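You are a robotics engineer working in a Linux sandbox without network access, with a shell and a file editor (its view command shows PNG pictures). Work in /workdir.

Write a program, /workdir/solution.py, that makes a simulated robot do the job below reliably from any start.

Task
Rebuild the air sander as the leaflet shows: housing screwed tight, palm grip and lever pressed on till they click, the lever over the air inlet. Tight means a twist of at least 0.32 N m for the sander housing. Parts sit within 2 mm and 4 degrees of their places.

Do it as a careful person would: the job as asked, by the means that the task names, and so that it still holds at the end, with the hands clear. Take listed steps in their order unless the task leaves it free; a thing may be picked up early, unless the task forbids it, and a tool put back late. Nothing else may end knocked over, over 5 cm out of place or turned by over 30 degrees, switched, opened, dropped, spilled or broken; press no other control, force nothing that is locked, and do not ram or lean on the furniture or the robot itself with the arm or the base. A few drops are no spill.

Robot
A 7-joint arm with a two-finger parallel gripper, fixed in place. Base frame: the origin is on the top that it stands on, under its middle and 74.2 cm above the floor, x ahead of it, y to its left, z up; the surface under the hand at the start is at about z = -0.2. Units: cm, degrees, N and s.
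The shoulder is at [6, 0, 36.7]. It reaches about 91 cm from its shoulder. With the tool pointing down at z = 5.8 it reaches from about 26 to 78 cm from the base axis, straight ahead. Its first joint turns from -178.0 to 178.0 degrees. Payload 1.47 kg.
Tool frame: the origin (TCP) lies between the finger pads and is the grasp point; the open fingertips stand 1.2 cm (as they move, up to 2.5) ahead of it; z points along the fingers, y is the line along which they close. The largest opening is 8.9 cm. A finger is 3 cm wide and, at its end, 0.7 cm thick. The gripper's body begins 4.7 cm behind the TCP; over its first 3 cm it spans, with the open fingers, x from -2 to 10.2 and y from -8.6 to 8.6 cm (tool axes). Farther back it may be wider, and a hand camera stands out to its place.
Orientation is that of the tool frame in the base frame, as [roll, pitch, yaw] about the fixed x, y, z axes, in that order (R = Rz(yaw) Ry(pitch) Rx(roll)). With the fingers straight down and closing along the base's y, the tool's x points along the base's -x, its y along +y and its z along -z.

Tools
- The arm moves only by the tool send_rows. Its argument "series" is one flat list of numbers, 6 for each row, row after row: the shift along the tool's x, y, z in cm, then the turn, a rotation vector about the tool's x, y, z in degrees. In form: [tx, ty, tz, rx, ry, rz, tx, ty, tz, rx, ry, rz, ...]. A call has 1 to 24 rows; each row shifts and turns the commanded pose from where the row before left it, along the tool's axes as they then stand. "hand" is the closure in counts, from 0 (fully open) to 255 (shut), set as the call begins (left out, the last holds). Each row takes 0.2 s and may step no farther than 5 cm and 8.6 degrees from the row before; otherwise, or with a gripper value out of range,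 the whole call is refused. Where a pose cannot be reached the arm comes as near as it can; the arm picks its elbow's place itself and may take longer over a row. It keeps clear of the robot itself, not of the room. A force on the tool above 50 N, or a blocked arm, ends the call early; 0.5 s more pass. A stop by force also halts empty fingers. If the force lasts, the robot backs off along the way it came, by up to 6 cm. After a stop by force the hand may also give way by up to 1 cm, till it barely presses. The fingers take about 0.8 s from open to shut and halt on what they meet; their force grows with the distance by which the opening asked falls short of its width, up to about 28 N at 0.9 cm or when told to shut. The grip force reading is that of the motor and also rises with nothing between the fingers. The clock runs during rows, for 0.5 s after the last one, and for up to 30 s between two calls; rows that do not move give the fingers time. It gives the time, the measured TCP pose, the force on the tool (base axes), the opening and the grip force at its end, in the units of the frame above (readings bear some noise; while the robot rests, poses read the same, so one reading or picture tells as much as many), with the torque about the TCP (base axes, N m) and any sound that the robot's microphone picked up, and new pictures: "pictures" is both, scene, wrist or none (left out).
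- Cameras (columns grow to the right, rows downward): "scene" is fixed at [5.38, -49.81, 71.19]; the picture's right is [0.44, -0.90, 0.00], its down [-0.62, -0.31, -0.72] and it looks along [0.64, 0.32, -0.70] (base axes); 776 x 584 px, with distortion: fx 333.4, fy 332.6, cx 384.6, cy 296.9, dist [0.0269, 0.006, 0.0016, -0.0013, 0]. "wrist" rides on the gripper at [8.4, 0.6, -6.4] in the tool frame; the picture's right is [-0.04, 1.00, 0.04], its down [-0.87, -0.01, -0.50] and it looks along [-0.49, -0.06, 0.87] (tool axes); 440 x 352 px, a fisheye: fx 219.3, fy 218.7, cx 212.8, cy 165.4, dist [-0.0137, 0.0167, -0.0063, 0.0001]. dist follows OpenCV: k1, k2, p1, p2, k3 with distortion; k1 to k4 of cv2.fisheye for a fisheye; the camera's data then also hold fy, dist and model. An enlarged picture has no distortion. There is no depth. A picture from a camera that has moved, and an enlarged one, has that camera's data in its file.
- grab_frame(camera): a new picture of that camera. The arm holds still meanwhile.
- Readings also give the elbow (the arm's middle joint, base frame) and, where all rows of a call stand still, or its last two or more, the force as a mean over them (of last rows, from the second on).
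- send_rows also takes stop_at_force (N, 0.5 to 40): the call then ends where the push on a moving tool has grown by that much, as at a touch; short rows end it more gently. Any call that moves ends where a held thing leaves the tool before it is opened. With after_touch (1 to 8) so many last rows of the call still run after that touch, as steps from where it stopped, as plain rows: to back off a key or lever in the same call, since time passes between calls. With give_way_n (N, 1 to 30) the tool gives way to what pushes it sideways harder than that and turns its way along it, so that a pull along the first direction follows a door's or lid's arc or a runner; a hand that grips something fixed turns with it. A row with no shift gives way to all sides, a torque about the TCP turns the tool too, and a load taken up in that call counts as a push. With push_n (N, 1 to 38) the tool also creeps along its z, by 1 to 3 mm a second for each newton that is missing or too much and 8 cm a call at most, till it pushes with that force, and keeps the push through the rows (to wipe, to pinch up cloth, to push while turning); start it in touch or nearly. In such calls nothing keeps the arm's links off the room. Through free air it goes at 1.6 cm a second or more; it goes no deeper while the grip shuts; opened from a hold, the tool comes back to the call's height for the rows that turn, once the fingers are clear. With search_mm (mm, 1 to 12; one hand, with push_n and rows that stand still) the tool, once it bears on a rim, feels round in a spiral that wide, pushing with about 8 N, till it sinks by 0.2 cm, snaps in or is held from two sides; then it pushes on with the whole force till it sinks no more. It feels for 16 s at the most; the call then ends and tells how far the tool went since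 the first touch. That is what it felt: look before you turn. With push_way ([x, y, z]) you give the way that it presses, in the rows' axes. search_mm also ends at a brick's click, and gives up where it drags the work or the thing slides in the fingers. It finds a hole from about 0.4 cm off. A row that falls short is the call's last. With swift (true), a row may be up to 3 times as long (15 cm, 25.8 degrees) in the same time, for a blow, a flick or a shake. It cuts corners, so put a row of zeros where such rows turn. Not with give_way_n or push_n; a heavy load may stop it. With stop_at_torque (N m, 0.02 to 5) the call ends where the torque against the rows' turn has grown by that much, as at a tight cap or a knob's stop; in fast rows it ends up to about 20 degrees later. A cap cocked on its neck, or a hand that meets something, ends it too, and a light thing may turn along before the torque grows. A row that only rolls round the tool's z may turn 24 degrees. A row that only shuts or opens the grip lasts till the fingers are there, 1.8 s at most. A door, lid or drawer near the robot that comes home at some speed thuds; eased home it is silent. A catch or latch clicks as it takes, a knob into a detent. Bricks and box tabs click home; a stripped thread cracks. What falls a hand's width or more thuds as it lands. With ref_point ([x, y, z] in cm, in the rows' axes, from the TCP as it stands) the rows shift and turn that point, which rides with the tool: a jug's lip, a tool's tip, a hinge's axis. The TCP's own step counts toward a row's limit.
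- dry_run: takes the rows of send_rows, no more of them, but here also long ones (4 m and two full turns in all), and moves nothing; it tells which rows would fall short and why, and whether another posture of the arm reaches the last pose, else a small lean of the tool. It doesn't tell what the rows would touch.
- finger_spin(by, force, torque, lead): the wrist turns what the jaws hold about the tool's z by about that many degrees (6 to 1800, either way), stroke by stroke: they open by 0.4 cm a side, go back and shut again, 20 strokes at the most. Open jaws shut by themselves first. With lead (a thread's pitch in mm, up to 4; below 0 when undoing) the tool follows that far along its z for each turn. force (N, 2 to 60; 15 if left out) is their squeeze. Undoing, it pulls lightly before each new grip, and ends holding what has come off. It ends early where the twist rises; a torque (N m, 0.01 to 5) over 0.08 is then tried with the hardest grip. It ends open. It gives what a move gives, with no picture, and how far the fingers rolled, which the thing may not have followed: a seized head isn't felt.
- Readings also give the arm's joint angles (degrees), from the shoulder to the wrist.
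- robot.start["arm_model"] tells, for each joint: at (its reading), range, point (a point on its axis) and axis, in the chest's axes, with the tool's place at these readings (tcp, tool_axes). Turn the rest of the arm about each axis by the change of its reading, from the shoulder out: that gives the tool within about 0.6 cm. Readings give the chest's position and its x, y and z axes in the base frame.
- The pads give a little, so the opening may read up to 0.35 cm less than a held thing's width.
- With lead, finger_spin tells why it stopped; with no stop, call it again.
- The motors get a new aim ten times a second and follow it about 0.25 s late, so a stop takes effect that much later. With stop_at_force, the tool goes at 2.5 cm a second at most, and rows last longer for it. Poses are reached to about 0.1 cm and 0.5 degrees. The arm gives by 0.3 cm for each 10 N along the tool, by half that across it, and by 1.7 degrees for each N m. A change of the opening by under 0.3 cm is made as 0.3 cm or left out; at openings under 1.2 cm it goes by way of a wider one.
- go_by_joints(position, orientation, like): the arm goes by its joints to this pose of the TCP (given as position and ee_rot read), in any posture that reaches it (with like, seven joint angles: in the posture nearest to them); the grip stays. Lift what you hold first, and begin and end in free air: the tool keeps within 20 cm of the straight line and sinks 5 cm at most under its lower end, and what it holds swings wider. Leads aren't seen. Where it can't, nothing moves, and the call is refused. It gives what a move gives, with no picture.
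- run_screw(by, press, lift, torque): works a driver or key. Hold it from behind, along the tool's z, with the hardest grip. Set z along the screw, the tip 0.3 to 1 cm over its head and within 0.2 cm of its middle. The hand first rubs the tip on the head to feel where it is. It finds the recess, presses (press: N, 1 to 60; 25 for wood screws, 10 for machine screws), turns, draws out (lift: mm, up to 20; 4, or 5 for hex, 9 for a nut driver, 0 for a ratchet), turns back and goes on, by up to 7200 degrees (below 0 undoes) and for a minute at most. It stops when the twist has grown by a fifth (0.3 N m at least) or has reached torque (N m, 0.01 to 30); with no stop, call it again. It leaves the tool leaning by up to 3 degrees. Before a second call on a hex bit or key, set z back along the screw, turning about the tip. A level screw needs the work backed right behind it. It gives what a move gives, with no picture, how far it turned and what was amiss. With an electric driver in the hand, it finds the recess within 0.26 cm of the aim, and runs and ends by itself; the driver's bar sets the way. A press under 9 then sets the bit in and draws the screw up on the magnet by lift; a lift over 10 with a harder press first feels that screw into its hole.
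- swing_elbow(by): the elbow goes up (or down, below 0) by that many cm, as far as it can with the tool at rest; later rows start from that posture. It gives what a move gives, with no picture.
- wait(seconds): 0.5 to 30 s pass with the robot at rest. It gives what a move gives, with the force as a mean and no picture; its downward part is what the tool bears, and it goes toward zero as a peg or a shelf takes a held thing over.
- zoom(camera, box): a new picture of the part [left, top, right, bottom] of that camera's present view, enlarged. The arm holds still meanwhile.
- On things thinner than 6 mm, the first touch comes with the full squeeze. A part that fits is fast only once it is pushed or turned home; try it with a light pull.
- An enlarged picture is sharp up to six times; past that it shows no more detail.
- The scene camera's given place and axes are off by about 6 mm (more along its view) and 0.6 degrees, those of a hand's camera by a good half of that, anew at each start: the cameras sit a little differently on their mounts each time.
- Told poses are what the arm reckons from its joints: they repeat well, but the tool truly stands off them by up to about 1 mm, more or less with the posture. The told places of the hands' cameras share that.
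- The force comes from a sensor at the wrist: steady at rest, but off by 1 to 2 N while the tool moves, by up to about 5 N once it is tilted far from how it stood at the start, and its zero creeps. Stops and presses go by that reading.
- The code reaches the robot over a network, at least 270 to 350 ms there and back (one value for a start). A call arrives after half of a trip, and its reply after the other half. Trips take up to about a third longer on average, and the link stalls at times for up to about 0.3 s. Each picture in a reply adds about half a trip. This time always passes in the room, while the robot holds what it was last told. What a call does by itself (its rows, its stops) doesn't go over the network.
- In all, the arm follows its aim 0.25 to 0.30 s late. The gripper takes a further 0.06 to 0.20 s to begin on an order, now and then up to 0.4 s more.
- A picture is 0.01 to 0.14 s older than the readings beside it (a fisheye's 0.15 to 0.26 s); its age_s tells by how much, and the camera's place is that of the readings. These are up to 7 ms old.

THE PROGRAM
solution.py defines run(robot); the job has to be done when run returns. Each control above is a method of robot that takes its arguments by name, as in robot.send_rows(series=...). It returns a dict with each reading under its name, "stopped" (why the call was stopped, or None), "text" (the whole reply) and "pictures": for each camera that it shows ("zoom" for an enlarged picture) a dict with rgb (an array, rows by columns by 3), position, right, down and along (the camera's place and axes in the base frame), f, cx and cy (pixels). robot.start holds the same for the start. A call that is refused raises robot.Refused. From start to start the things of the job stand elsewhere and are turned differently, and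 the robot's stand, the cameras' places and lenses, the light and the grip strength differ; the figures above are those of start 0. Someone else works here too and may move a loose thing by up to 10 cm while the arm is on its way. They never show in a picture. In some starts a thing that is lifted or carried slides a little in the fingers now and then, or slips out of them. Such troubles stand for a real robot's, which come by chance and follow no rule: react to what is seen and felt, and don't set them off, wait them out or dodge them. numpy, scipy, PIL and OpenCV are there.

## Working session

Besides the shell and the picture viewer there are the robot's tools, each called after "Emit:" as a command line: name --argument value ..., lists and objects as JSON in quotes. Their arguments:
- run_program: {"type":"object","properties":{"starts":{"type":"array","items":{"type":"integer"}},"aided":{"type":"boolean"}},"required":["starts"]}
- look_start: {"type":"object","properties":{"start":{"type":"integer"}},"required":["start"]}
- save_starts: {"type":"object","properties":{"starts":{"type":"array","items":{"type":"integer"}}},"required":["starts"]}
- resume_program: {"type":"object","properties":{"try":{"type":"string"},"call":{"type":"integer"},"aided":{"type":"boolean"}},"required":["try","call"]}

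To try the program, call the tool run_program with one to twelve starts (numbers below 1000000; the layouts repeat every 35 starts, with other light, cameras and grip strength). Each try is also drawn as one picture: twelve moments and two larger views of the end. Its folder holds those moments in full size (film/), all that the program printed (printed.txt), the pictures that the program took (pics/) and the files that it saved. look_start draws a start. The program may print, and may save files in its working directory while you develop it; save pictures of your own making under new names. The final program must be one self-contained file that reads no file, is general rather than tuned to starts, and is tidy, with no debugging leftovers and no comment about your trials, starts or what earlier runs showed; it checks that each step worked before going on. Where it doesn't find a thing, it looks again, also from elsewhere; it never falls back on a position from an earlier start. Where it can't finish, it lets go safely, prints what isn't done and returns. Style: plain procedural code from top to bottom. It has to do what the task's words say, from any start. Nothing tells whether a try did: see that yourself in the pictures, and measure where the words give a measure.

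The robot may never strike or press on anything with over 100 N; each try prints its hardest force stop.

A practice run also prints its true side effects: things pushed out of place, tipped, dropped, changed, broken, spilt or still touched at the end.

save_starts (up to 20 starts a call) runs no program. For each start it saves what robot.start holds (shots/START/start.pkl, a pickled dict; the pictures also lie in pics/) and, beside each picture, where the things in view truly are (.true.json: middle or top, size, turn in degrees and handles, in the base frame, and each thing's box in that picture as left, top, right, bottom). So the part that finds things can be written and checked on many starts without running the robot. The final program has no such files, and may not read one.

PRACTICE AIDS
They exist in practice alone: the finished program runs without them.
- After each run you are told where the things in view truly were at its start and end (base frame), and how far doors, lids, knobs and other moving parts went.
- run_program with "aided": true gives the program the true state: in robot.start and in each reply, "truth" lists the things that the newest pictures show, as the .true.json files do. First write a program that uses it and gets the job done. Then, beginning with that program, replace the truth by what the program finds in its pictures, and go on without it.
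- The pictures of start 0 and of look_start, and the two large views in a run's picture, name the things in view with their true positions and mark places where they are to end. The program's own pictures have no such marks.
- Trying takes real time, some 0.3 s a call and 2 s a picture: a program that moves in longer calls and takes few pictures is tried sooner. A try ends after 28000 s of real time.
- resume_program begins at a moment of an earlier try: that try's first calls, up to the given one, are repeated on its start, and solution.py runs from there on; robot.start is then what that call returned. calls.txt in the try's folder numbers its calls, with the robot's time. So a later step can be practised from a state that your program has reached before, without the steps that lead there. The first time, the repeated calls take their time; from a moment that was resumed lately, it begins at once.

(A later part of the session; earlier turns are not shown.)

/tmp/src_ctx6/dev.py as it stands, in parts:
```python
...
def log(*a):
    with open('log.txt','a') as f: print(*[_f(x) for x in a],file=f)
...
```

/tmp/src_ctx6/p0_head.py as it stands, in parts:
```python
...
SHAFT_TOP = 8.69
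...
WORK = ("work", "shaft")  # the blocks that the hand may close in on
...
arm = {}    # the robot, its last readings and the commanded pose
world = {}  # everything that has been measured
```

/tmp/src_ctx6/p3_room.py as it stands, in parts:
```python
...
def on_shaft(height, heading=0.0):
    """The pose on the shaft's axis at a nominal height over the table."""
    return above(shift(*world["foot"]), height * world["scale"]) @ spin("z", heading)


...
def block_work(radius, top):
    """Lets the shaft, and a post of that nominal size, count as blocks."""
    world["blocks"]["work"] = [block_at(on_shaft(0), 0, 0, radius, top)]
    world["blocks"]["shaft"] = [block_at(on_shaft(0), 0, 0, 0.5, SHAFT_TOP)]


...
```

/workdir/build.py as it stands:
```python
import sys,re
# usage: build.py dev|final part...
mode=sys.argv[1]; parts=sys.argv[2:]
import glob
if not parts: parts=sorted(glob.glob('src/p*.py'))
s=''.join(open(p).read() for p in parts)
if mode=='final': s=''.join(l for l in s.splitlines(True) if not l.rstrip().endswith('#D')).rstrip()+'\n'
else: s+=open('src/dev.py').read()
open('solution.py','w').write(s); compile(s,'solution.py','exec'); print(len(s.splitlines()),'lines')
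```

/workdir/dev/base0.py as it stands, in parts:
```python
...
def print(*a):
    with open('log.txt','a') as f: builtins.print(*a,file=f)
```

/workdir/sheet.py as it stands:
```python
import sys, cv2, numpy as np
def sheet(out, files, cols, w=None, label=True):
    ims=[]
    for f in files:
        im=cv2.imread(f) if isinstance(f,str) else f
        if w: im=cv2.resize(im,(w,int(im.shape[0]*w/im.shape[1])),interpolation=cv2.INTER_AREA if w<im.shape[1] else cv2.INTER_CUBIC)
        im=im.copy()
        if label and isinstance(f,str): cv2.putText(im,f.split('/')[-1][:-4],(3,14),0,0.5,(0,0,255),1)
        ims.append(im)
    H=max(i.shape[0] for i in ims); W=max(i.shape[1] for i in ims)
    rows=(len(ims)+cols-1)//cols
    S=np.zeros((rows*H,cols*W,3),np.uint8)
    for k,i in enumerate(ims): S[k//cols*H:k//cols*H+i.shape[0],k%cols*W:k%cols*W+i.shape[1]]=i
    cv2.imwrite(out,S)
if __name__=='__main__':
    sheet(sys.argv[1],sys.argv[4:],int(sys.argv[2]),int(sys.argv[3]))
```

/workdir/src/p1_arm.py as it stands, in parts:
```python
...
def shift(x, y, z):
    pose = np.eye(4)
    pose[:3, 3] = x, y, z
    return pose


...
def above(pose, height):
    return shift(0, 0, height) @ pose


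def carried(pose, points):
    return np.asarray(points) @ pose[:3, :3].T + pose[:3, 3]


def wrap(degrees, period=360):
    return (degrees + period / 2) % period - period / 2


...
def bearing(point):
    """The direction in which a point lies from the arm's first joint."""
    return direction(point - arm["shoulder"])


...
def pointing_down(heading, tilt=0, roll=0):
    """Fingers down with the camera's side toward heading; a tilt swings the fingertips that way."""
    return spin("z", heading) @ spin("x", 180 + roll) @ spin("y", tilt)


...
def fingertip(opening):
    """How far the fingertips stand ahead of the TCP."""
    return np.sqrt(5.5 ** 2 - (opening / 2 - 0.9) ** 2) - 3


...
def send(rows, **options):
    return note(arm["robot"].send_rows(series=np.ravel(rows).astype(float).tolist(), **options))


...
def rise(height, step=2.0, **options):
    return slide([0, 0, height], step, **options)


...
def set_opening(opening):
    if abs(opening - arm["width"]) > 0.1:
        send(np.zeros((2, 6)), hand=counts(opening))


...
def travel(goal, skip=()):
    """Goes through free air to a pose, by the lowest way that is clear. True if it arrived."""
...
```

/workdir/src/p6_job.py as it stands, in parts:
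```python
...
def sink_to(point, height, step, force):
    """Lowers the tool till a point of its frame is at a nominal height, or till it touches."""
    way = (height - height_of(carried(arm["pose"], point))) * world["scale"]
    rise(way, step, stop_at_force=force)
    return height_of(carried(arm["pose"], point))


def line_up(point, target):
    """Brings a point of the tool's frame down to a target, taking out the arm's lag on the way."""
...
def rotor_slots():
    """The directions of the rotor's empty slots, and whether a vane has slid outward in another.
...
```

```bash
cd /workdir && cat src/p4_parts.py; cat dev/t33.py dev/t57.py dev/sum.py dev/res.py lg.sh
```

```text
# ---------------------------------------------------------------- finding and measuring parts

def sized(pose):
    """A pose that also brings nominal sizes to their true scale."""
    return pose @ np.diag([world["scale"]] * 3 + [1])


def middle_of(name, pose):
    return carried(sized(pose), [0, 0, PARTS[name].height / 2])


def drum(radius, bottom, top, count=12):
    """The corners of an upright cylinder."""
    return np.vstack([circle(radius, height, count=count)[:, :3] for height in (bottom, top)])


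def corners(name):
    """Points that span a part's body, then those of the housing's inlet."""
    length, radius, height = PARTS[name][:3]
    rim = circle(radius, 0, count=12)[:, :3]
    if length:
        rim = np.array([(x, y, 0) for x in np.linspace(-length, length, 6) for y in (-radius, radius)])
    extra = [(5.9, 0, 4.5), (3, -1, 5.5), (3, 1, 3.5)] if name == "housing" else []
    return np.array([*rim, *(rim + [0, 0, height]), *extra])


def lowest(name, pose):
    return carried(sized(pose), corners(name))[:, 2].min()


def grounded(name, pose):
    return above(pose, world["table"] - lowest(name, pose))


def about_middle(name, pose, turn):
    """A part's pose after a turn about its middle, given in the base's axes."""
    return shift(*middle_of(name, pose)) @ turn @ shift(*-middle_of(name, pose)) @ pose


def remember(name, pose):
    """Keeps a part's pose, and blocks that cover it."""
    world["parts"][name], world["blocks"][name] = pose, []
    points = carried(sized(pose), corners(name))
    disc = not PARTS[name].length and abs(pose[2, 2]) > 0.9
    for group, rounded in ((points[:24], disc), (points[24:], False))[:1 + (name == "housing")]:
        middle, size, heading = cv2.minAreaRect(group[:, :2].astype("f"))
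        shape = (0, 0, 0.52 * max(size)) if rounded else (size[0] / 2, size[1] / 2, 0)
        world["blocks"][name].append((*middle, heading, *shape, group[:, 2].max()))
    if name == "holder" and "vane" in world["loose"]:
        world["blocks"]["vanes"] = [block_at(pose, 2 * VANE_PITCH + 0.15, 0.4, 0, 2.1)]


def stances(name):
    """The ways a part may rest: its pose on the ground, and the level, shape and colour of what shows."""
    length, radius, height, colour, face = PARTS[name]
    if name == "housing":
        solids = [drum(radius, 0, 5.75), drum(2.2, 5, 6.5), drum(0.74, 6, 6.9),
                  carried(shift(0, 0, 4.4) @ spin("y", 90), drum(0.865, 2.5, 3.9))]
        rests = [shift(-3.3, 0, radius) @ spin("y", 90) @ spin("z", roll) for roll in (-67, 67)]
        return [(rest, radius, [carried(above(rest, -radius), solid) for solid in solids], colour)
                for rest in (np.eye(4), *rests)]
    ways, turns = [(np.eye(4), height, face, colour)], [(spin("x", 90), radius)]
    if name not in world["fallen"]:
        return ways
    if name == "vane":
        ways, turns = [], turns + [(spin("y", 90), length), (np.eye(4), height / 2)]
    if "bearing" in name:
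        colour = "grey"
        ways.append((np.eye(4), height, [(0.5, face[0][0]), (face[0][1], radius)], colour))
    # On edge, polished steel mirrors the table at both ends.
    shown = [0.75 if colour == "grey" and not length else 1, 1, 1]
    for turn, level in turns:
        rest = turn @ shift(0, 0, -height / 2)
        ways.append((above(rest, level), level, [carried(rest, corners(name) * shown)], colour))
    return ways


def spot(name, views, place, half, lifts=(0,), ruled_out=()):
    """What looks most like a part around a place, or lifted off its level by some heights.

    Gives a score and a rough pose for each of the part's stances, the best first.
    """
    found, in_holder = [], world["blocks"].get("vanes", []) if name == "vane" else []
    for rest, level, shapes, colour in stances(name):
        round_face = all(len(shape) == 2 for shape in shapes)
        headings = [0] if round_face else range(0, 180 if len(shapes) == 1 else 360, 10)
        grid = table_grid(place, half, 0.125 if round_face or abs(np.hstack(shapes)).max() < 2 else 0.25)
        allowed = (norm((grid - world["foot"])[..., :2], axis=-1) > 3) == (height_of(place) < 3)
        for point in [*ruled_out, *in_holder]:
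            allowed &= norm(grid[..., :2] - point[:2], axis=-1) > 0.9
        ground = name in world["fallen"] and distance_to_blocks(on_table(grid), [name, "stand"]) < 0.5
        score, pose = likeliest(best_match(views, grid + [0, 0, (level + lift) * world["scale"]],
                                           colour, shapes, headings, allowed, ground) for lift in lifts)
        found.append((score, sized(pose) @ above(rest, -level) @ inv(sized(np.eye(4)))))
    return sorted(found, key=lambda pair: -pair[0])


def take_stock(views):
    """Notes where the loose parts show clearly, in some views with their middles and half widths."""
    for name in world["loose"] - world["fallen"]:
        score, pose = likeliest(spot(name, [view], on_table(point), half)[0] for view, point, half in views)
        if score > (0.7 if name in world["parts"] else 0.55):
            remember(name, pose)


def silhouette(name, camera):
    """The outline of a part that shows its side to a place in its own frame."""
    radius, height = PARTS[name][1:3]
    points = drum(radius - 0.01, 0.01, height - 0.01, 48)
    if name == "lever":
        profile = [(-3.48, 0), (-3.48, 0.6), (-3.19, 0.97), (-0.2, 0.97), (3.5, 0.2), (3.5, 0)]
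        points = np.array([(x, y, z) for x, z in profile for y in (-radius, radius)])
    across = Rotation.align_vectors([[0, 0, 1]], [camera])[0].apply(points - camera)
    rim = points[ConvexHull(across[:, :2] / across[:, 2:]).vertices]
    return [line(a, b, ANY, int(1 + 24 * norm(a - b) / np.ptp(points)))
            for a, b in zip(rim, np.roll(rim, -1, 0))]


def underside(name):
    """The edges that show of a part that lies upside down."""
    if name == "lever":
        return (strip([(-3.48, 0), (-0.2, 0), (3.5, 0)], 0.725, ANY)
                + strip([(SOCKET - 0.485, 0), (SOCKET + 0.485, 0)], 0.365, ANY))
    rings = {"lower plate": [(2.316, 0.06), (1.24, 0)], "palm grip": [(2.7, 0.06), (0.78, 0.74)],
             "upper plate": [(2.31, 0.1), (2.14, 0.12), (0.54, 0.44)]}
    return [circle(*ring) for ring in rings[name]]


def outline(name, camera):
    """The edges of a part that show from a place in its own frame."""
    length, radius, height, colour, face = PARTS[name]
    front, back = direction(camera) + np.array([[-60, 60], [95, 265]])
    steep = norm(camera[:2]) < 0.25 * camera[2]
    far_side, near_count = ((0, 360), 0) if steep else (back, 24)
    if camera[2] < -0.62 * norm(camera) and name in ONE_WAY_UP:
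        edges = underside(name)
    elif camera[2] < 0.62 * norm(camera) and name != "housing":
        edges = silhouette(name, camera)
    elif "bearing" in name:
        seal = np.array(BLUE if colour == "blue" else RED)
        edges = [circle(face[0][1] - 0.005, height, seal), circle(0.69, height, -seal)]
    elif name == "lower plate":
        edges = [circle(0.53, 1.165), circle(2.316, 1.42, GREY)]
    elif name == "upper plate":
        edges = [circle(2.31, 1.07, WARM, far_side), circle(0.54, 0.7, count=32),
                 circle(1.125, 1.12, ANY, front, 16), circle(2.315, -0.12, ANY, front, near_count)]
    elif name == "cylinder":
        edges = [circle(2.057, 1.826, GREY), circle(1.722, 1.826, np.negative(GREY))]
        edges[1][:, 0] += 0.12
    elif name == "palm grip":
        edges = [circle(0.797, height, count=32), circle(2.7, 0.04, DARK, front, near_count),
                 circle(*((2.72, 0.49) if steep else (2.61, 0.97)), DARK, far_side, 32)]
    elif name == "rotor":
        edges = [circle(0.502, 1.81, count=30), circle(radius, 0, DARK, front, near_count)]
        for slot in range(0, 360, 72):
            rim = carried(spin("z", slot) @ shift(0, 0, 1.8),
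                          [(1.5, 0.18, 0), (0.67, 0.18, 0), (0.67, -0.18, 0), (1.5, -0.18, 0)])
            edges += [line(a, b, SLOT, count) for a, b, count in zip(rim, rim[1:], (8, 3, 8))]
            edges.append(circle(1.522, height, ANY, (slot + 14, slot + 58), 6))
    elif name == "housing":
        edges = [circle(0.739, 6.87), circle(radius, -0.06, WARM, front, near_count),
                 circle(radius, 5.73, WARM, far_side)]
        edges += strip([(2.85, 4.4), (3.8, 4.4)], 0.865, WARM)[::2]
        edges += strip([(4.7, 4.4), (5.8, 4.4)], 0.4, WARM)[::2]
    elif name == "lever":
        edges = strip([(-3.19, 0.945), (-0.2, 0.92), (3.49, 0.13)], 0.725, GREY)
        edges += [line((x, -y, 0.895), (x, y, 0.895), LIGHT, 12) for x, y in ((-0.234, 0.7), (-0.18, -0.7))]
    else:
        edges = strip([(-length, height), (0, height), (length, height)], radius,
                      WARM if name == "holder" else ANY)
    return np.vstack(edges)


def variants(pose, turns, *steps):
    """A pose turned by some angles, each also after some level steps to and fro."""
    return [pose @ shift(*step, 0) @ spin("z", turn)
            for step in [(0, 0), *steps, *np.negative(steps)] for turn in turns]


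def measure(name, views, guesses, spread, spans=(14, 9, 5, 3, 2)):
    """Fits a part's edges to some views. Gives the share of them that was found, and its pose.

    The told places of later views may be a little off against the first.
    """
    def posed(x, view):
        return sized(inv(eye(view)) @ shift(*x[6:] * (view is not views[0]), 0) @ guess @ moved(x))

    fits = []
    for guess in guesses:
        outlines = [outline(name, carried(inv(guess), eye(view)[:3, 3])) for view in views]
        x, found = fit_edges(views, outlines, posed, np.zeros(8), spans, np.r_[spread, 0.05, 0.05])
        fits.append((found.mean() - min(0.1, 0.01 * norm(x[3:5])) - (norm(x[:3]) > 3), guess @ moved(x)))
    _fit(views, name, guesses[0], likeliest(fits))  #D
    return likeliest(fits)


def part_view(name, pose):
    length, radius, height = PARTS[name][:3]
    return close_view(middle_of(name, pose), 1.1 * max(length, radius, 0.7 * height) + 1)


def measure_vane(views, guess):
    """Fits a loose vane to its colour in some views. Gives how well it matches, and its pose."""
    middle, grid = middle_of("vane", guess), table_grid(0, 2, 0.04)
    seen = np.array([sample(view, grid + middle, colours(view)["brown"]) for view in views])

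    def away(x):
        pose = shift(*-middle) @ about_middle("vane", guess, moved(x))
        level = spin("z", direction(pose[:3, 0 if lean(pose) < 45 else 2]))
        solid = carried(inv(level) @ sized(pose), corners("vane"))
        return np.array([outside([solid], level, grid, eye(view)[:3, 3] - middle) for view in views])

    x = least_squares(lambda x: np.r_[np.ravel(np.clip(0.5 - 10 * away(x), 0, 1) - seen), x[3:5] / 2],
                      np.zeros(6), x_scale=[0.1, 0.1, 0.1, 5, 5, 5], max_nfev=20).x
    inside, near = away(x) < 0, away(x) < 0.4
    overlap = seen[inside].sum() / np.maximum(seen, inside)[near].sum()
    return overlap ** 1.5, about_middle("vane", guess, moved(x))


def doubt(name, view, pose):
    """What speaks against a part's pose: nothing bears it, or an end plate shows its other face."""
    points, upright = [*carried(sized(pose), corners(name)), middle_of(name, pose)], lean(pose) < 90
    gap = min(lowest(name, pose) - world["table"], distance_to_blocks(np.array(points), [name]).min())
    wrong_face = False
    if "plate" in name and abs(pose[2, 2]) > 0.7:
        pocket = find_edges(view, circle(1.15, PARTS[name].height * upright), sized(inv(eye(view)) @ pose), 9)
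        wrong_face = (pocket[2].mean() > 0.5) != (upright == (name == "upper plate"))
    return 0.3 * max(0, abs(gap) - 0.5) + 0.5 * wrong_face


def make_out(name, views, rough):
    """The pose of a part that close views show near a rough pose, and how much speaks for it."""
    place = np.r_[middle_of(name, rough)[:2], lowest(name, rough)]
    lifts, flips, tilts = [0], [np.eye(4)], [np.eye(4)]
    spread, spans = (0.3, 0.3, 0.08, 1, 1, 30), (14, 9, 5, 3, 2)
    if name in world["fallen"]:
        lifts = np.arange(0, 2.6, 0.5) if height_of(place) < 3 else np.arange(-2, 5, 0.5)
        tilts += [spin(axis, angle) for axis in "xy" for angle in (-20, 20)]
        spread, spans = (0.3, 0.3, 0.4, 15, 15, 30), (24, 18, *spans)
        if name in ONE_WAY_UP:
            flips.append(above(spin("x", 180), PARTS[name].height * world["scale"]))
    unknown = {"rotor": [range(0, 72, 12)], "cylinder": [range(0, 360, 45)], "lever": [(0, 180), (0.3, 0)]}
    fits = []
    for score, guess in spot(name, views, place, 3 + max(PARTS[name][:3]), lifts):
        if name == "housing" and lean(guess) > 45:
            tries = [(0.25 + 0.7 * score, guess)]
        elif name == "vane":
            tries = [measure_vane(views, guess)]
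        else:
            tries = []
            for tilt in tilts:
                guesses = variants(about_middle(name, guess, tilt), *unknown.get(name, [[0]]))
                tries += [measure(name, views, guesses @ flip, spread, spans) for flip in flips]
                if likeliest(tries)[0] > 0.7:
                    break
        fits += [(found + 0.3 * score - doubt(name, views[0], pose), pose) for found, pose in tries]
        found, pose = likeliest(tries); log("fit", name, score, found, lean(pose), height_of([0, 0, lowest(name, pose)]), _err(name, pose))  #D
    return likeliest(fits)


def settled(name, pose):
    """A pose that is nearly level and nearly on the table, made quite so."""
    axis = abs(pose[2, :3]).argmax()
    slope = np.degrees(np.cross(pose[:3, axis], [0, 0, np.sign(pose[2, axis])]))
    if not PARTS[name].length and axis < 2:
        slope = np.degrees(np.cross([0, 0, pose[2, 2]], pose[:3, 2]))
    level = about_middle(name, pose, moved(np.r_[0, 0, 0, slope]))
    gap = lowest(name, level) - world["table"]
    return grounded(name, level) if norm(slope) < 15 and gap < 0.3 - 0.015 * norm(slope) else pose


def inspect(name, rough):
    """Looks at what seems to be a loose part from above and from one side, or two. Its pose, or None."""
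    place = middle_of(name, rough)
    sight = (arm["pose"] @ arm["camera"])[:3, 3] - place
    if norm(sight - [0, 0, LOOK_DISTANCE]) > 5 and not look_down_on(place, LOOK_DISTANCE):
        return None
    world["steep view"], fits = part_view(name, rough), []
    for apart in (10, 20):
        slanted = [part_view(name, rough)] if look_down_on(place, LOOK_DISTANCE, apart) else []
        _rough([world["steep view"], *slanted], name, rough)  #D
        fits.append(make_out(name, [world["steep view"], *slanted], rough))
        if not 0.3 < fits[-1][0] < (1 if name in world["fallen"] else 0.85):
            break
    merit, pose = likeliest(fits)
    if merit < 0.72 or name == "vane" and on_work(name, pose):
        return None
    remember(name, settled(name, pose))
    return world["parts"][name]


def places_to_search(name):
    """Points to look at and from how far: where a part was last, then all over the table."""
    last = on_table(middle_of(name, world["parts"].get(name, on_shaft(0))))
    points = world["floor"][2::22, 2::22][hull_of(world["bare"])[2::22, 2::22]]
    points = sorted(points[abs(reach(points) - 52) < 36], key=lambda point: norm(point - last))
    places = [(last, LOOK_DISTANCE)] + [(point, SURVEY_DISTANCE) for point in [last, *points]]
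    if name in world["fallen"] and norm(last - world["foot"]) < 5:
        places.insert(0, (np.r_[world["foot"][:2], world["blocks"]["work"][0][-1]], LOOK_DISTANCE))
    return places


def likenesses(name):
    """Rough poses of what looks like a part; in a second round, fainter ones and all its stances count."""
    places = places_to_search(name)
    if name in world["fallen"] and name in world["blocks"]:
        yield world["parts"][name]
    for least in (0.5, 0.25):
        ruled_out = []
        for point, distance in places:
            log("EV s") if distance > LOOK_DISTANCE else 0  #D
            if not look_down_on(point, distance):
                continue
            view = close_view(point, 0.46 * distance)
            take_stock([(view, point, 0.47 * distance)])
            for _ in range(5):
                score, pose = spot(name, [view], point, 0.47 * distance, ruled_out=ruled_out)[0]
                log("spot", name, score, middle_of(name, pose), lean(pose))  #D
                if score < (least if distance > LOOK_DISTANCE else 0.25):
                    break
                ruled_out.append(middle_of(name, pose))
                yield pose
        world["fallen"].add(name)


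def locate(name):
    """Finds a part and measures it. Its pose, or None."""
    for rough in likenesses(name):
        pose = inspect(name, rough)
        if pose is not None:
            return pose
    return None


def key_point(name, pose):
    """The point of a part's underside that has to find its seat."""
    return carried(sized(pose), [SOCKET * (name == "lever"), 0, 0])


def on_work(name, pose):
    """Whether a part has entered its seat."""
    key = key_point(name, pose)
    aside = norm((key - world["foot"])[:2])
    entered = height_of(key) < SEATS[name].entered and lean(pose) < 30
    return entered and aside < (1.7 if name == "vane" else 0.4)


exec(open('dev/off.py').read())
Y=[]
for d in sorted(sum([glob.glob(f'runs/{p}_*' if '_' not in p else f'runs/{p}') for p in sys.argv[1:]],[])):
    L,w,a=pickle.load(open(d+'/log.pkl','rb')); V=[v for v in L if any(f[1]=='rotor_slots' for f in v.get('fits',[]))]
    if not V or not V[-1]['truth']: continue
    T=V[-1]['truth']; r=[t for t in T if t['name']=='slotted rotor'][0]
    o=[]
    for t in T:
        e=np.subtract(t['centre'],r['centre'])
        if t['name']=='rotor vane' and norm(e)<2:
            y=wrap(t['yaw']-r['yaw'],36); Y.append(y); o.append('%.2f/%+d/%d'%(norm(e[:2])/w['scale'],y,min(t['tilt'],180-t['tilt'])))
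    print(d[-3:],'%.2f'%w['scale'],*o)
print(np.unique(np.abs(Y),return_counts=True))
exec(open('dev/off.py').read())
Y=[];Z=[]
for d in sorted(sum([glob.glob(f'runs/{p}_*' if '_' not in p else f'runs/{p}') for p in sys.argv[1:]],[])):
    L,w,a=pickle.load(open(d+'/log.pkl','rb')); arm.update(a); V=[v for v in L if any(f[1]=='rotor_slots' for f in v.get('fits',[]))]
    H={}; ro=[]
    for p in V:
        T=p['truth']
        if not T: continue
        r=[t for t in T if t['name']=='slotted rotor'][0]; h=heading_of(p['fits'][-1][4]); ro.append(h)
        for t in T:
            e=np.subtract(t['centre'],r['centre'])
            if t['name']=='rotor vane' and norm(e)<2:
                H.setdefault(int(round(((direction(e)-bearing(w['foot'])-36)%360)/72))%5,[]).append(int(round(wrap(t['yaw']-h,36))))
    if ro: print(d[-3:],'rotor',wrap(np.array(ro)-ro[0],72).round(0).astype(int),'err %.1f'%wrap(h-r['yaw'],72),' '.join(f"{k}:{','.join(map(str,v))}" for k,v in H.items()))
    Y+=[v[0] for v in H.values()]; Z+=[v[-1] for v in H.values()]
print(np.std(Y),np.std(Z),np.unique(np.abs(Y),return_counts=True),np.unique(np.abs(Z),return_counts=True))
import sys,glob,re
# one block per try of a run: compact event list
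for d in sorted(glob.glob(f'/workdir/runs/{sys.argv[1]}_*')):
    s=int(d.split('start')[1]); out=[]; ins=0
    try: lines=open(d+'/log.txt').read().splitlines()
    except OSError: continue
    for i,l in enumerate(lines):
        w=l.split()
        if l.startswith('====='): out.append('|'+''.join(x[0] for x in w[1:]).upper())
        elif l.startswith('insert'):
            if l.endswith('(0, 0)'): out.append('i')
            else: out[-1]+='+'
        elif l.startswith('move '): out.append('mv'+w[w.index('cost')+1].split('.')[0])
        elif l.startswith('RESULT'): m=re.search(r'(-?\d+\.\d+|inf)(.*)',l); out.append(f'={float(m[1]):.2f}'+m[2].replace(':','').rstrip())
        elif 'left the tool' in l: out.append('SLIP'+w[0])
        elif 'REFUSED' in l: out.append('REF'+w[0])
        elif 'passed its limit' in l: out.append('F50'+w[0])
        elif 'heard' in l and 'snap' not in l: out.append('heard'+l.split('heard')[1][:12]+w[0])
        elif l.startswith('EV '): out.append(l[3:])
        elif l.startswith('Traceback'): out.append('CRASH '+[x for x in lines[i:] if x.strip()][-2])
    p=open(d+'/printed.txt').read().strip().split(',')[0]
    print(s,f'L{s%35}',p,' '.join(out).replace('|FTF ','').replace(' |','|'))
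# res.py TRY bodyfile [nodev]: builds a solution.py for resume_program, with the world of that try
import sys,glob,base64,zlib,pickle,subprocess
exec(open('dev/off.py').read())
VERB[0]=0
L=loadw(sys.argv[1]); lens={k:v for k,v in arm['lens'].items() if k in('model','dist','f','fy','cx','cy','told')}; lens['rgb']=np.zeros((352,440,3),'u1')
w=dict(world); w['room']=(np.minimum(w['room'],15)*4).round().astype('i1'); w.pop('views',0); w['floor']=w['floor'][66,66]
blob=base64.b64encode(zlib.compress(pickle.dumps((w,{k:arm[k] for k in('model','chest','shoulder','camera','white')},lens)),9)).decode()
subprocess.run(['python3','build.py','dev']); s=open('solution.py').read()
body=open(sys.argv[2]).read()
s=s.replace('_run=run\n',f'''def _run(robot):
    import base64,zlib
    w,a,lens=_pk.loads(zlib.decompress(base64.b64decode("{blob}")))
    world.update(w); world['room']=w['room']/4.; world['floor']=table_grid(w['floor'],66,ROOM_CELL); arm.update(a,lens=lens,robot=robot,heard='',load=[],tag='res',misses=0)
    note(robot.start); arm['aim']=arm['pose']
'''+''.join('    '+l for l in body.splitlines(True)))
open('solution.py','w').write(s); compile(s,'s','exec'); print(len(s))
#!/bin/bash
# lg.sh start [grep pattern]
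d=$(ls -d runs/*_start$1 | tail -1); echo $d
if [ -n "$2" ]; then grep -E "$2" $d/log.txt | cut -c1-${W:-170}; else grep -vE '^#|^travel|^vane |^press|^spot' $d/log.txt | cut -c1-${W:-170}; fi
```

```bash
cd /workdir && python3 dev/t57.py 035 036 2>&1 | tail -26; python3 dev/t33.py 035 036 | tail -26; cat dev/off.py | head -40
```

```text
245 rotor [ 0  0 -1 -2 -1 -1 -1] err 0.1 2:0,1,1,0,0,0 1:0,1,0,0,0 3:1,0,0,0 0:-1,-1,1 4:0
246 rotor [ 0  0 -1  0  0  0  0  0  0] err -0.0 2:2,3,3,1,1,1,0,0 3:1,1,0,0,0,-1,0 1:3,3,3,2,1 4:1,0 0:-3
249 rotor [ 0  0  0 -1 -1 -1 -1 -1 -1 -1 -3 -3 -3] err -0.2 2:-2,-2,0,0,0,0,0,0,0,1,1,1 1:0,1,1,1,1,1,1,1,3,3,3 3:0,0,0,0,0,0,0,1,1,1 4:0,0,0 0:-1
250 rotor [ 0  0  0  0 -2 -1] err -0.2 2:-1,-1,-1,0,-1 1:1,1,2,1 3:0,0,-1 0:2,1 4:-3
252 rotor [0 0 0 0 0 0 0 0 0 0 0] err -0.7 2:-1,0,0,0,1,1 1:-1,0,0,0,0 3:-1,-1,0,0 0:1,1 4:0
253 rotor [0 2 2 1 1 1 1] err -0.2 2:-2,-2,-1,0,-1,-1 1:0,0,1,0,0 3:1,2,0,-1 0:0,0 4:1
254 rotor [0 1 0 0 4 4 4] err -0.0 2:-1,0,0,-3,-3,-3 1:-2,-3,-5,-5,-5 3:0,-3,-3,-3 4:-2,-2,-2 0:0
256 rotor [ 0 -1 -1 -2 -2 -1] err -0.0 2:-1,0,0,1,-1 3:1,0,1,0 1:-2,-1,-1 4:0,-1 0:-4
257 rotor [ 0  0 -1 -1 -1 -1 -1] err 0.3 2:3,2,3,3,3,3 3:1,2,2,1,1 1:1,1,1,1 4:0,0 0:-3
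259 rotor [0 0 2 4 4 5 2] err 0.3 2:0,-2,-3,-3,-4,1 1:0,-1,-1,-1,1 3:-2,-2,-3,1 0:1,4 4:1
261 rotor [ 0  0  1 -1 -1 -2 -2] err 0.6 2:-1,-1,0,0,0,0 1:-1,1,1,1,0 3:2,2,2,1 4:0,-1 0:-1
262 rotor [0 0 2 3 3 2 3] err 0.5 2:0,-2,-2,-2,-2,-2 3:-3,-3,-3,-3,-2 1:-3,-3,-2,-2 0:0,0 4:1
247 rotor [ 0  0  0 -1  0  0 -1] err -0.5 2:0,-1,1,0,0,0 3:-2,0,-1,-1,-1 1:5,4,4,4 4:2,2,2 0:0
266 rotor [ 0  0 -1 -1 -1 -1 -1] err -0.2 2:-1,0,0,0,0,0 1:-1,-1,-1,-1,-1 3:2,2,2,2 0:-1,-1,-1 4:0
268 rotor [ 0  0  0  0  0 -1] err -0.3 2:0,-1,0,1,1 3:1,1,2,1 1:0,1,0 0:1,1 4:0
270 rotor [ 0  0  0  0  0 -2] err -0.3 2:0,0,0,1,-1 1:0,-1,0,1 3:2,3,3 0:0,1 4:3
271 rotor [ 0  0  0  0  0 -1] err 0.3 2:-1,0,-1,0,1 1:1,1,0,1 3:-1,0,1 4:1,1 0:1
274 rotor [0 0 0 0 0 2] err -0.1 2:0,0,0,0,-2 1:0,0,0,-1 3:0,0,-2 0:0,-2 4:1
275 rotor [ 0  1  0 -1 -1 -1 -1 -1  0] err 0.3 2:4,3,4,4,4,4,4,2 1:0,1,1,1,1,1,-1 3:-1,-1,-1,-1,-1,-2 4:0,-1 0:0
277 rotor [0 0] err 0.4 2:5
284 rotor [0 0 0 1 0 0 1] err 0.1 2:0,1,0,1,1,0 1:1,0,1,1,0 3:2,3,3,2 0:0,0,0 4:0
288 rotor [ 0  0 -2 -2 -2 -3 -3] err -0.3 2:0,2,1,1,1,1 1:-1,-1,-1,-1,-1 3:0,0,0,0 4:0,-1 0:1
292 rotor [0 0 0 0 0 0 0 0 1 1 1 1 1 1 3] err -0.2 2:0,0,0,0,0,0,0,0,0,0,0,0,0,-1 3:1,1,1,1,1,1,0,0,0,0,0,0,-2 1:1,1,0,0,0,0,0,0,-1 4:0,0,0,0,0,0,-2 0:-1
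1.5050169057846188 1.6077484645912945 (array([0, 1, 2, 3, 4, 5]), array([43, 42, 14,  8,  2,  2])) (array([0, 1, 2, 3, 4, 5]), array([31, 52, 14,  9,  3,  2]))
245 1.02 1.11/+0/0 1.03/+0/0 1.18/+0/0 1.10/+0/0 1.15/+1/0
246 1.07 1.03/-3/0 1.13/+0/0 1.05/+1/0 1.06/+0/0 1.09/+0/0
249 1.05 1.11/-1/0 1.03/+1/0 1.08/+3/0 1.11/+1/0 1.14/+0/0
250 1.01 1.12/-1/0 1.02/+1/0 1.20/-1/0 1.01/+1/0 1.19/-3/0
252 1.03 1.08/+0/0 1.11/+0/0 1.05/-1/0 1.14/-1/0 1.09/-1/0
253 1.07 1.13/+0/0 1.16/+1/0 1.07/-1/0 1.05/+0/0 1.07/-1/0
254 1.01 1.07/+0/0 1.12/-2/0 1.19/-3/0 1.12/-5/0 1.10/-3/0
256 1.00 1.20/-1/0 1.17/+0/0 1.12/-1/0 1.00/-1/0 1.12/-4/0
257 1.03 1.13/-3/0 1.07/+0/0 1.10/+1/0 1.13/+3/0 1.10/+1/0
259 1.00 1.10/+4/0 1.30/+1/0 1.08/+1/0 1.11/+1/0 1.06/+1/0
261 1.05 1.15/+0/0 1.16/+0/0 1.07/+2/0 1.15/+1/0 1.21/+1/0
262 1.02 1.18/+1/0 1.14/+0/0 1.11/-2/0 1.14/-2/0 1.04/-2/0
247 1.05 1.14/+0/0 1.11/+2/0 1.18/+4/0 1.08/-1/0 1.16/+0/0
266 1.08 1.12/+0/0 1.16/-1/0 1.03/+2/0 1.11/-1/0 1.03/+0/0
268 1.02 1.14/+1/0 1.19/+1/0 1.12/+0/0 1.15/+1/0 1.08/+0/0
270 1.02 1.09/-1/0 1.06/+1/0 1.10/+3/0 1.12/+1/0 1.15/+3/0
271 1.04 1.04/+1/0 1.10/+1/0 1.13/+1/0 1.16/+1/0 1.08/+1/0
274 1.06 1.06/-2/0 1.14/-1/0 1.35/-2/0 1.05/-2/0 1.04/+1/0
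275 1.01 1.07/+0/0 1.11/-1/0 1.10/-2/0 1.19/-1/0 1.07/+2/0
277 1.07 1.07/+5/0
284 1.05 1.14/+0/0 1.08/+0/0 1.11/+0/0 1.15/+2/0 1.08/+0/0
288 1.07 1.13/-1/0 1.34/+1/0 1.13/+1/0 1.17/-1/0 1.13/+0/0
292 1.03 1.06/-2/0 1.10/-1/0 1.10/-1/0 1.13/-1/0 1.10/-2/0
(array([0., 1., 2., 3., 4., 5.]), array([30, 52, 15,  9,  3,  2]))
import sys,glob,pickle
sys.path.insert(0,'/workdir')
from sheet import sheet
for _p in sorted(glob.glob('/workdir/src/p*.py')): exec(compile(open(_p).read(),_p,'exec'))
np.set_printoptions(suppress=True,linewidth=200,precision=3)
def log(*a):
    if VERB[0]: print(*[f'{x:.3f}' if isinstance(x,float) else x for x in a])
VERB=[1]
def load(d,tags=None):
    d=sorted(glob.glob(f'/workdir/runs/*{d}'))[-1]
    L,w,a=pickle.load(open(d+'/log.pkl','rb')); world.clear(); world.update(w); world.setdefault('fallen',{'vane'}); world.setdefault('vanes in holder',True); arm.update(a); arm.setdefault('white',np.ones(3,'f')); out=[]
    for i,p in enumerate(L):
        if i==0 and tags: as_view(dict(p,rgb=cv2.imdecode(p['jpg'],1)))
        if tags and not any(p['tag'].startswith(t) for t in tags): continue
        p['rgb']=cv2.imdecode(p.pop('jpg'),1); p['i']=i; out.append(as_view(p))
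    return out
def bgr(v): return v['rgb'][:,:,::-1].copy()
def lab(im,t):
    im=np.ascontiguousarray(im); cv2.putText(im,str(t),(3,18),0,0.6,(255,255,255),3); cv2.putText(im,str(t),(3,18),0,0.6,(0,0,200),1); return im
def draw(v,pts,k=1,im=None,ok=None):
    if im is None: im=cv2.resize(bgr(v),None,fx=k,fy=k,interpolation=cv2.INTER_CUBIC)
    for i,u in enumerate((pixels(v,pts)+.5)*k-.5):
        cv2.circle(im,(int(round(u[0])),int(round(u[1]))),1,(255,0,255) if ok is None or ok[i] else (255,255,0),-1)
    return im
TN={'lower plate':'lower end plate','upper plate':'upper end plate','rotor':'slotted rotor','cylinder':'motor cylinder','vane':'rotor vane','holder':'vane holder','housing':'sander housing','lever':'throttle lever'}
def drawfit(v,n,P,k=1):
    o=outline(n,carried(inv(P),eye(v)[:3,3])); C=sized(inv(eye(v))@P); at,nr,w=find_edges(v,o,C,2)
    g=((pixels(v,carried(C,o[:,:3]))-at)*nr).sum(1)
    return draw(v,carried(C,o[:,:3]),k,ok=(w>.2)&(abs(g)<1.5))
def _fit(*a): pass
def _rough(*a): pass
def _err(*a): return ''
def loadw(d):
    L=load(d); W=[v for v in L if v.get('model')=='fisheye' and v['tag'].startswith('finding')]
    arm['lens']=W[0]; map_room(W[-7:]); return L
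```

```bash
cd /workdir && for s in 254 247 259 256; do d=$(ls -d runs/*_start$s | tail -1); echo $d; grep -B3 "===== upper" $d/log.txt | cut -c1-200; done; cat /tmp/b.py; cat runs/035_start254/printed.txt; ls runs/035_start254; sed -n 425,432p runs/036_start288/calls.txt | cut -c1-150; grep -B3 "===== upper" runs/036_start288/log.txt | cut -c1-100
```

```text
runs/035_start254
#427 739.5 wait [43.4, -4.03, 14.81] F [-0.4, 0.2, 0.0] Tz 0.030 w 8.890  
#428 pic 74 zoom vanes
slots 0.884 33.969 [-0.266 -0.184  0.001] [[1, 0, 0], [1, 0, 0], [1, 0, 0], [1, 0, 0], [1, 0, 0]]
===== upper end plate
runs/036_start247
#438 759.9 wait [45.15, -22.64, 15.37] F [0.7, 0.5, 0.9] Tz -0.050 w 8.840  
#439 pic 74 zoom vanes
slots 0.839 1.536 [-0.253 -0.248  0.   ] [[1, 0, 0], [1, 0, 0], [1, 0, 0], [1, 0, 0], [1, 0, 0]]
===== upper end plate
runs/035_start259
#432 739.1 wait [30.02, 37.67, 14.99] F [-0.4, -0.3, 0.1] Tz 0.010 w 8.880  
#433 pic 74 zoom vanes
slots 0.864 23.283 [-0.517 -0.064  0.001] [[1, 0, 0], [1, 0, 0], [1, 0, 0], [1, 0, 0], [1, 0, 0]]
===== upper end plate
runs/035_start256
#405 663.9 wait [37.46, 28.93, 14.58] F [0.3, 0.3, 0.0] Tz 0.020 w 8.890  
#406 pic 69 zoom vanes
slots 0.839 4.950 [-0.072 -0.343  0.001] [[1, 0, 0], [1, 0, 0], [1, 0, 0], [1, 0, 0], [1, 0, 0]]
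===== upper end plate
block_work(2.4,7.14)
print(fit_vanes())
The sander is rebuilt.
calls.txt
film
film.png
log.pkl
log.txt
pics
printed.txt
solution.py
425 711.6 s send_rows
426 713.0 s send_rows
427 715.5 s send_rows
428 717.5 s send_rows
429 720.1 s go_by_joints
430 722.6 s go_by_joints
431 723.9 s wait
432 724.2 s zoom
#431 723.9 wait [35.37, 30.73, 15.89] F [-0.5, 0.0, 0.2] Tz -0.020 w 8.880  
#432 pic 74 zoom vanes
slots 0.858 7.744 [0.253 0.038 0.001] [[1, 0, 0], [1, 0, 0], [1, 0, 0], [1, 0, 0], [1, 0, 0]]
===== upper end plate
```

```bash
cd /workdir && cat > /tmp/b.py <<'EOF'
block_work(2.4,7.14)
def rep():
    rotor_slots(); T=arm['truth']; r=[t for t in T if t['name']=='slotted rotor'][0]; o=[]
    for t in T:
        e=np.subtract(t['centre'],r['centre'])
        if t['name']=='rotor vane' and norm(e)<2: o.append('%.2f/%+d/%d'%(norm(e[:2])/world['scale'],wrap(t['yaw']-r['yaw'],36),min(t['tilt'],180-t['tilt'])))
    print([(t['name'][:9],t['yaw']) for t in T if t['name'] in('slotted rotor','motor cylinder','lower end plate')],*o)
def turn_rotor(sign):
    edge = np.array([-1.5, 0, fingertip(1.3)])
    start = on_shaft(SHAFT_TOP + 0.9) @ pointing_down(bearing(world["foot"]), 8) @ shift(*-edge)
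    set_opening(1.3)
    if travel(above(start, 1.3), WORK):
        line_up(edge, carried(start, edge))
        print('touch', sink_to(edge, 6.8, 0.25, 3), arm['force'])
        send([np.r_[0, 0, 0, sign*5 * start[2, :3]]] * 7, push_n=3, ref_point=edge.tolist())
        arm['aim']=arm['pose']
        rise(4)
rep()
for s in (1,-1,1):
    turn_rotor(s); rep()
EOF
python3 dev/res.py 035_start254 /tmp/b.py; python3 - <<'EOF'
exec(open('dev/off.py').read())
print(carried(pointing_down(0,8),[[-1.5,0,2.5],[1.5,0,2.5]]))
EOF
```

```text
1835 lines
3321998
[[-1.137 -0.    -2.684]
 [ 1.833 -0.    -2.267]]
```

Emit:
resume_program --try "035_start254" --call 427 --aided true

```text
start 254: the program ran to its end; ended at 804 s after 39 calls; force stops 0; side effects: none; picture: runs/039_start254/film.png
truly, at the start (base frame, cm): large bearing middle [34.5, -13.8, 0.2], turned 117.0 degrees; lower end plate middle [44.0, 13.2, 0.5], turned -13.0 degrees; slotted rotor middle [40.5, -22.6, 0.7], turned -47.0 degrees; motor cylinder middle [51.9, -21.4, 0.7], turned 73.0 degrees; rotor vane middle [25.0, 11.6, 1.1], turned 60.0 degrees; rotor vane middle [27.5, 10.3, 1.1], turned 60.0 degrees; rotor vane middle [30.0, 9.0, 1.1], turned 66.0 degrees; rotor vane middle [32.6, 7.7, 1.1], turned 56.0 degrees; upper end plate middle [28.1, -5.8, 0.4], turned 117.0 degrees; small bearing middle [79.0, -12.6, 0.2], turned -72.0 degrees; sander housing middle [68.0, 2.8, 1.8], turned -124.0 degrees; palm grip middle [35.8, -6.5, 0.4], turned -107.0 degrees; throttle lever middle [68.0, -9.3, 0.3], turned 37.0 degrees
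truly, at the end (base frame, cm): lower end plate middle [50.2, -4.7, 4.7], turned -32.0 degrees; slotted rotor middle [50.2, -4.7, 6.1], turned -36.0 degrees; motor cylinder middle [50.2, -4.6, 6.1], turned 96.0 degrees; rotor vane middle [51.1, -4.0, 6.1], turned -145.0 degrees; rotor vane middle [51.1, -5.4, 6.1], turned -37.0 degrees; rotor vane middle [49.0, -4.7, 6.1], turned -3.0 degrees; rotor vane middle [49.8, -3.6, 6.1], turned -77.0 degrees; rotor vane middle [49.8, -5.8, 6.1], turned -110.0 degrees; upper end plate middle [28.1, -5.8, 0.4], turned 117.0 degrees; small bearing middle [79.0, -12.6, 0.2], turned -72.0 degrees; sander housing middle [68.0, 2.8, 1.8], turned -124.0 degrees; palm grip middle [35.8, -6.5, 0.4], turned -107.0 degrees; throttle lever middle [68.0, -9.3, 0.3], turned 37.0 degrees; vane holder middle [35.2, 10.3, 0.3], turned -49.0 degrees; leaflet middle [55.2, 27.5, 13.2], turned -9.0 degrees
[('lower end', -33.0), ('slotted r', -38.0), ('motor cyl', 95.0)] 1.07/+0/0 1.12/-2/0 1.19/-3/0 1.12/-5/0 1.10/-3/0
touch 7.076219897686391 [-0.5  0.   0.5]
[('lower end', -32.0), ('slotted r', -37.0), ('motor cyl', 95.0)] 1.07/-1/0 1.12/-1/0 1.09/-3/0 1.12/-4/0 1.15/-2/0
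touch 7.101801241987495 [-0.5 -0.2  0.4]
[('lower end', -33.0), ('slotted r', -38.0), ('motor cyl', 94.0)] 1.07/-1/0 1.12/-1/0 1.09/-3/0 1.12/-4/0 1.15/-2/0
touch 7.080120986090797 [-0.3  0.3 -0.1]
[('lower end', -32.0), ('slotted r', -36.0), ('motor cyl', 96.0)] 1.12/-1/0 1.12/-1/0 1.18/-3/0 1.15/-5/0 1.15/-2/0
```

```bash
cd /workdir && sed -n 1,24p runs/039_start254/log.txt | cut -c1-330; python3 - <<'EOF'
import re
for d,s in (('036_start247',''),('036_start275',''),('035_start256','')):
    t=open(f'runs/{d}/log.txt').read().splitlines()
    print(d)
    for i,l in enumerate(t):
        if l.startswith('insert vane'):
            print(l)
            for k in (i-1,i+1,i+2): print('   ',t[k][:120])
EOF
```

```text
travel [43.412 -4.016 14.801] ends [4.285 4.297] gap 2.000 via 0
#1 740.9 go_b [43.4, -4.03, 14.81] F [-0.4, 0.1, 0.0] Tz 0.030 w 8.890 [-13  -1   7 163   0   0   0] 
#2 742.2 wait [43.4, -4.03, 14.81] F [-0.4, 0.1, 0.0] Tz 0.030 w 8.890  
#3 pic 0 zoom res
slots 0.884 33.950 [-0.2   -0.307  0.001] [0.611 0.62  0.622 0.628 0.614] 0.046 [0.864 0.837 0.92  0.883 0.824]
#4 745.0 send [43.4, -4.03, 14.8] F [-0.4, 0.1, 0.0] Tz 0.030 w 1.290 {'hand': 218} 
travel [51.291 -4.721 13.516] ends [4.285 8.5  ] gap 2.000 via 0
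#5 746.6 go_b [51.32, -4.73, 13.53] F [-0.5, 0.1, -0.1] Tz 0.020 w 1.290 [ -6  14   0 139   0  19   0] 
#6 747.7 send [51.29, -4.74, 13.1] F [-0.5, 0.1, 0.0] Tz 0.020 w 1.290 {'stop_at_force': 5} 
#7 748.8 send [51.26, -4.73, 12.7] F [-0.6, 0.1, 0.1] Tz 0.020 w 1.290 {'stop_at_force': 5} 
#8 750.0 send [51.26, -4.76, 12.2] F [-0.4, -0.1, -0.2] Tz 0.020 w 1.290 {'stop_at_force': 5} 
lined up [0.206 0.326 0.198]
#9 753.6 send [51.34, -4.75, 9.67] F [-0.5, 0.0, 0.5] Tz 0.030 w 1.290 {'stop_at_force': 3} stopped in row 12: TOUCH
#10 755.9 send [51.16, -4.04, 9.67] F [-2.0, 0.1, 3.7] Tz 0.020 w 1.290 {'push_n': 3, 'ref_point': [-1.5, 0.0, 2.4943152439589777]} 
#11 757.3 send [51.13, -4.02, 13.58] F [-0.6, 0.0, 0.1] Tz 0.020 w 1.290  
#12 759.4 send [51.12, -4.04, 13.56] F [-0.5, 0.1, -0.1] Tz 0.010 w 8.890 {'hand': 0} 
travel [43.412 -4.016 14.801] ends [5.437 4.297] gap 2.000 via 0
#13 761.3 go_b [43.36, -4.05, 14.78] F [-0.3, 0.2, -0.4] Tz 0.020 w 8.890 [-17  -1  11 163   1   0   0] 
#14 762.6 wait [43.44, -3.97, 14.82] F [-0.6, 0.2, -0.2] Tz 0.020 w 8.890  
#15 pic 1 zoom res
slots 0.852 35.286 [ 0.232 -0.279  0.001] [0.612 0.623 0.624 0.624 0.614] 0.045 [0.905 0.828 0.891 0.837 0.854]
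#16 765.3 send [43.44, -3.97, 14.81] F [-0.4, 0.2, -0.2] Tz 0.020 w 1.290 {'hand': 218} 
travel [51.291 -4.721 13.516] ends [4.313 8.5  ] gap 2.000 via 0
#17 767.2 go_b [51.3, -4.72, 13.48] F [-0.4, 0.2, -0.3] Tz 0.020 w 1.290 [ -6  14   0 139   0  19   0] 
036_start247
insert vane 6.024 (0, 0)
    #279 474.3 send [48.13, -24.97, 9.98] F [0.1, 0.6, 0.6] Tz -0.010 w 0.270 {'stop_at_force': 3} stopped in row 4: TOUCH
    #280 475.6 send [48.18, -25.01, 9.98] F [-0.6, 1.1, 0.9] Tz -0.010 w 0.270  
    #281 477.5 send [48.19, -25.03, 10.01] F [0.4, 0.1, 1.2] Tz -0.010 w 0.800 {'hand': 230} 
insert vane 6.024 (0, 0)
    #310 528.6 send [48.19, -27.69, 9.97] F [-0.1, 0.6, 0.7] Tz -0.010 w 0.270 {'stop_at_force': 3} stopped in row 4: TOUCH
    #311 530.2 send [48.27, -27.62, 9.96] F [0.1, 0.4, 0.3] Tz -0.010 w 0.270  
    #312 532.1 send [48.28, -27.63, 10.0] F [0.2, 0.5, 1.1] Tz -0.010 w 0.800 {'hand': 230} 
insert vane 6.056 (0, 0)
    #341 582.0 send [50.61, -24.01, 10.0] F [0.5, 0.5, 0.8] Tz 0.000 w 0.270 {'stop_at_force': 3} stopped in row 4: TOUCH
    #342 583.6 send [50.55, -24.09, 9.98] F [0.4, 0.6, 0.5] Tz -0.010 w 0.270  
    #343 585.3 send [50.55, -24.09, 10.01] F [0.1, 0.7, 1.2] Tz -0.010 w 0.800 {'hand': 230} 
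insert vane 6.009 (0, 0)
    #373 639.8 send [50.78, -28.4, 9.97] F [0.1, 0.8, 0.8] Tz -0.010 w 0.270 {'stop_at_force': 3} stopped in row 5: TOUCH
    #374 641.2 send [50.73, -28.26, 9.98] F [-0.2, 0.4, 0.7] Tz 0.000 w 0.270  
    #375 643.0 send [50.74, -28.27, 10.02] F [0.3, 0.4, 1.2] Tz -0.010 w 0.800 {'hand': 230} 
insert vane 6.058 (0, 0)
    #430 743.9 send [52.22, -26.2, 9.98] F [0.0, 0.9, 0.6] Tz -0.010 w 0.270 {'stop_at_force': 3} stopped in row 4: TOUCH
    #431 745.2 send [52.14, -26.15, 9.99] F [0.2, 0.6, 0.4] Tz -0.020 w 0.270  
    #432 747.0 send [52.15, -26.16, 10.02] F [0.4, 0.3, 1.2] Tz -0.010 w 0.800 {'hand': 230} 
036_start275
insert vane 6.040 (0, 0)
    #297 496.5 send [22.16, -35.99, 9.65] F [0.3, 0.0, 0.7] Tz 0.000 w 0.280 {'stop_at_force': 3} stops so far: 1, the harde
    #298 497.8 send [22.12, -36.02, 9.65] F [0.4, 1.9, 1.2] Tz 0.010 w 0.280  stops so far: 1, the hardest at 57 N
    #299 500.2 send [22.18, -36.07, 9.67] F [1.6, 0.0, 2.7] Tz 0.010 w 0.760 {'hand': 230} stops so far: 1, the hardest at 5
insert vane 6.083 (0, 0)
    #328 546.8 send [24.67, -36.5, 9.64] F [-0.2, 0.1, 0.2] Tz -0.010 w 0.280 {'stop_at_force': 3} stops so far: 1, the hard
    #329 548.2 send [24.58, -36.46, 9.63] F [0.1, 0.2, 0.1] Tz 0.000 w 0.280  stops so far: 1, the hardest at 57 N
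    #330 550.1 send [24.59, -36.49, 9.67] F [0.0, 0.3, 0.1] Tz -0.020 w 0.800 {'hand': 230} stops so far: 1, the hardest at 
insert vane 6.030 (0, 0)
    #359 598.8 send [20.85, -38.22, 9.66] F [-0.4, 0.5, 0.1] Tz -0.010 w 0.280 {'stop_at_force': 3} stops so far: 1, the har
    #360 600.0 send [20.88, -38.2, 9.66] F [-2.7, -0.5, 0.0] Tz -0.020 w 0.280  stops so far: 1, the hardest at 57 N
    #361 601.6 send [21.01, -38.24, 9.69] F [0.4, 0.5, 1.2] Tz -0.020 w 0.800 {'hand': 230} stops so far: 1, the hardest at 
insert vane 6.047 (0, 0)
    #508 876.1 send [22.61, -40.12, 9.63] F [-0.1, 0.4, 0.5] Tz -0.020 w 0.280 {'stop_at_force': 3} stops so far: 1, the har
    #509 877.4 send [22.64, -40.0, 9.64] F [-0.5, 0.4, 0.4] Tz -0.010 w 0.280  stops so far: 1, the hardest at 57 N
    #510 879.1 send [22.64, -40.01, 9.68] F [0.0, 0.1, 1.1] Tz -0.010 w 0.800 {'hand': 230} stops so far: 1, the hardest at 
insert vane 6.105 (0, 0)
    #541 932.2 send [24.91, -39.08, 9.66] F [0.0, 0.7, 0.5] Tz -0.010 w 0.280 {'stop_at_force': 3} stops so far: 1, the hard
    #542 934.3 send [24.81, -39.06, 9.66] F [2.2, -0.2, -0.5] Tz -0.030 w 0.280  stops so far: 1, the hardest at 57 N
    #543 935.9 send [24.72, -39.04, 9.68] F [-0.6, 0.2, 1.0] Tz -0.010 w 0.800 {'hand': 230} stops so far: 1, the hardest at
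035_start256
insert vane 6.084 (0, 0)
    #270 427.7 send [40.37, 31.93, 8.99] F [0.3, 0.1, 0.8] Tz 0.020 w 0.290 {'stop_at_force': 3} stopped in row 4: TOUCH
    #271 429.2 send [40.38, 31.98, 8.99] F [-1.7, -1.6, 1.2] Tz 0.020 w 0.290  
    #272 430.8 send [40.51, 31.99, 9.01] F [0.6, 0.4, 1.1] Tz 0.010 w 0.990 {'hand': 229} 
insert vane 6.033 (0, 0)
    #301 480.0 send [42.78, 31.39, 8.97] F [0.4, -0.3, 0.3] Tz 0.020 w 0.290 {'stop_at_force': 3} stopped in row 4: TOUCH
    #302 481.4 send [42.78, 31.45, 8.98] F [1.2, -1.1, 0.0] Tz 0.020 w 0.290  
    #303 483.1 send [42.78, 31.48, 9.02] F [0.6, 0.9, 1.1] Tz 0.020 w 0.990 {'hand': 229} 
insert vane 6.020 (0, 0)
    #333 536.1 send [40.09, 34.6, 8.98] F [0.5, -0.2, 0.5] Tz 0.030 w 0.290 {'stop_at_force': 3} stopped in row 4: TOUCH
    #334 537.6 send [40.04, 34.52, 8.99] F [-0.4, 1.1, 0.2] Tz 0.030 w 0.290  
    #335 539.3 send [40.18, 34.56, 9.01] F [0.8, 0.1, 1.2] Tz 0.010 w 0.990 {'hand': 229} 
insert vane 6.036 (0, 0)
    #364 588.8 send [44.13, 33.6, 8.97] F [0.3, 0.2, 0.1] Tz 0.030 w 0.290 {'stop_at_force': 3} stopped in row 4: TOUCH
    #365 590.1 send [44.03, 33.58, 8.98] F [0.9, 0.1, 0.0] Tz 0.030 w 0.290  
    #366 591.7 send [44.03, 33.61, 9.01] F [0.3, 0.5, 1.3] Tz 0.020 w 0.990 {'hand': 229} 
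insert vane 6.018 (0, 0)
    #397 648.9 send [42.53, 35.54, 8.97] F [0.4, 0.3, 0.7] Tz 0.030 w 0.290 {'stop_at_force': 3} stopped in row 5: TOUCH
    #398 650.1 send [42.47, 35.47, 9.0] F [1.4, 2.2, 0.6] Tz 0.020 w 0.290  
    #399 651.8 send [42.49, 35.4, 9.03] F [0.0, -0.4, 0.5] Tz 0.040 w 0.990 {'hand': 229} 
```

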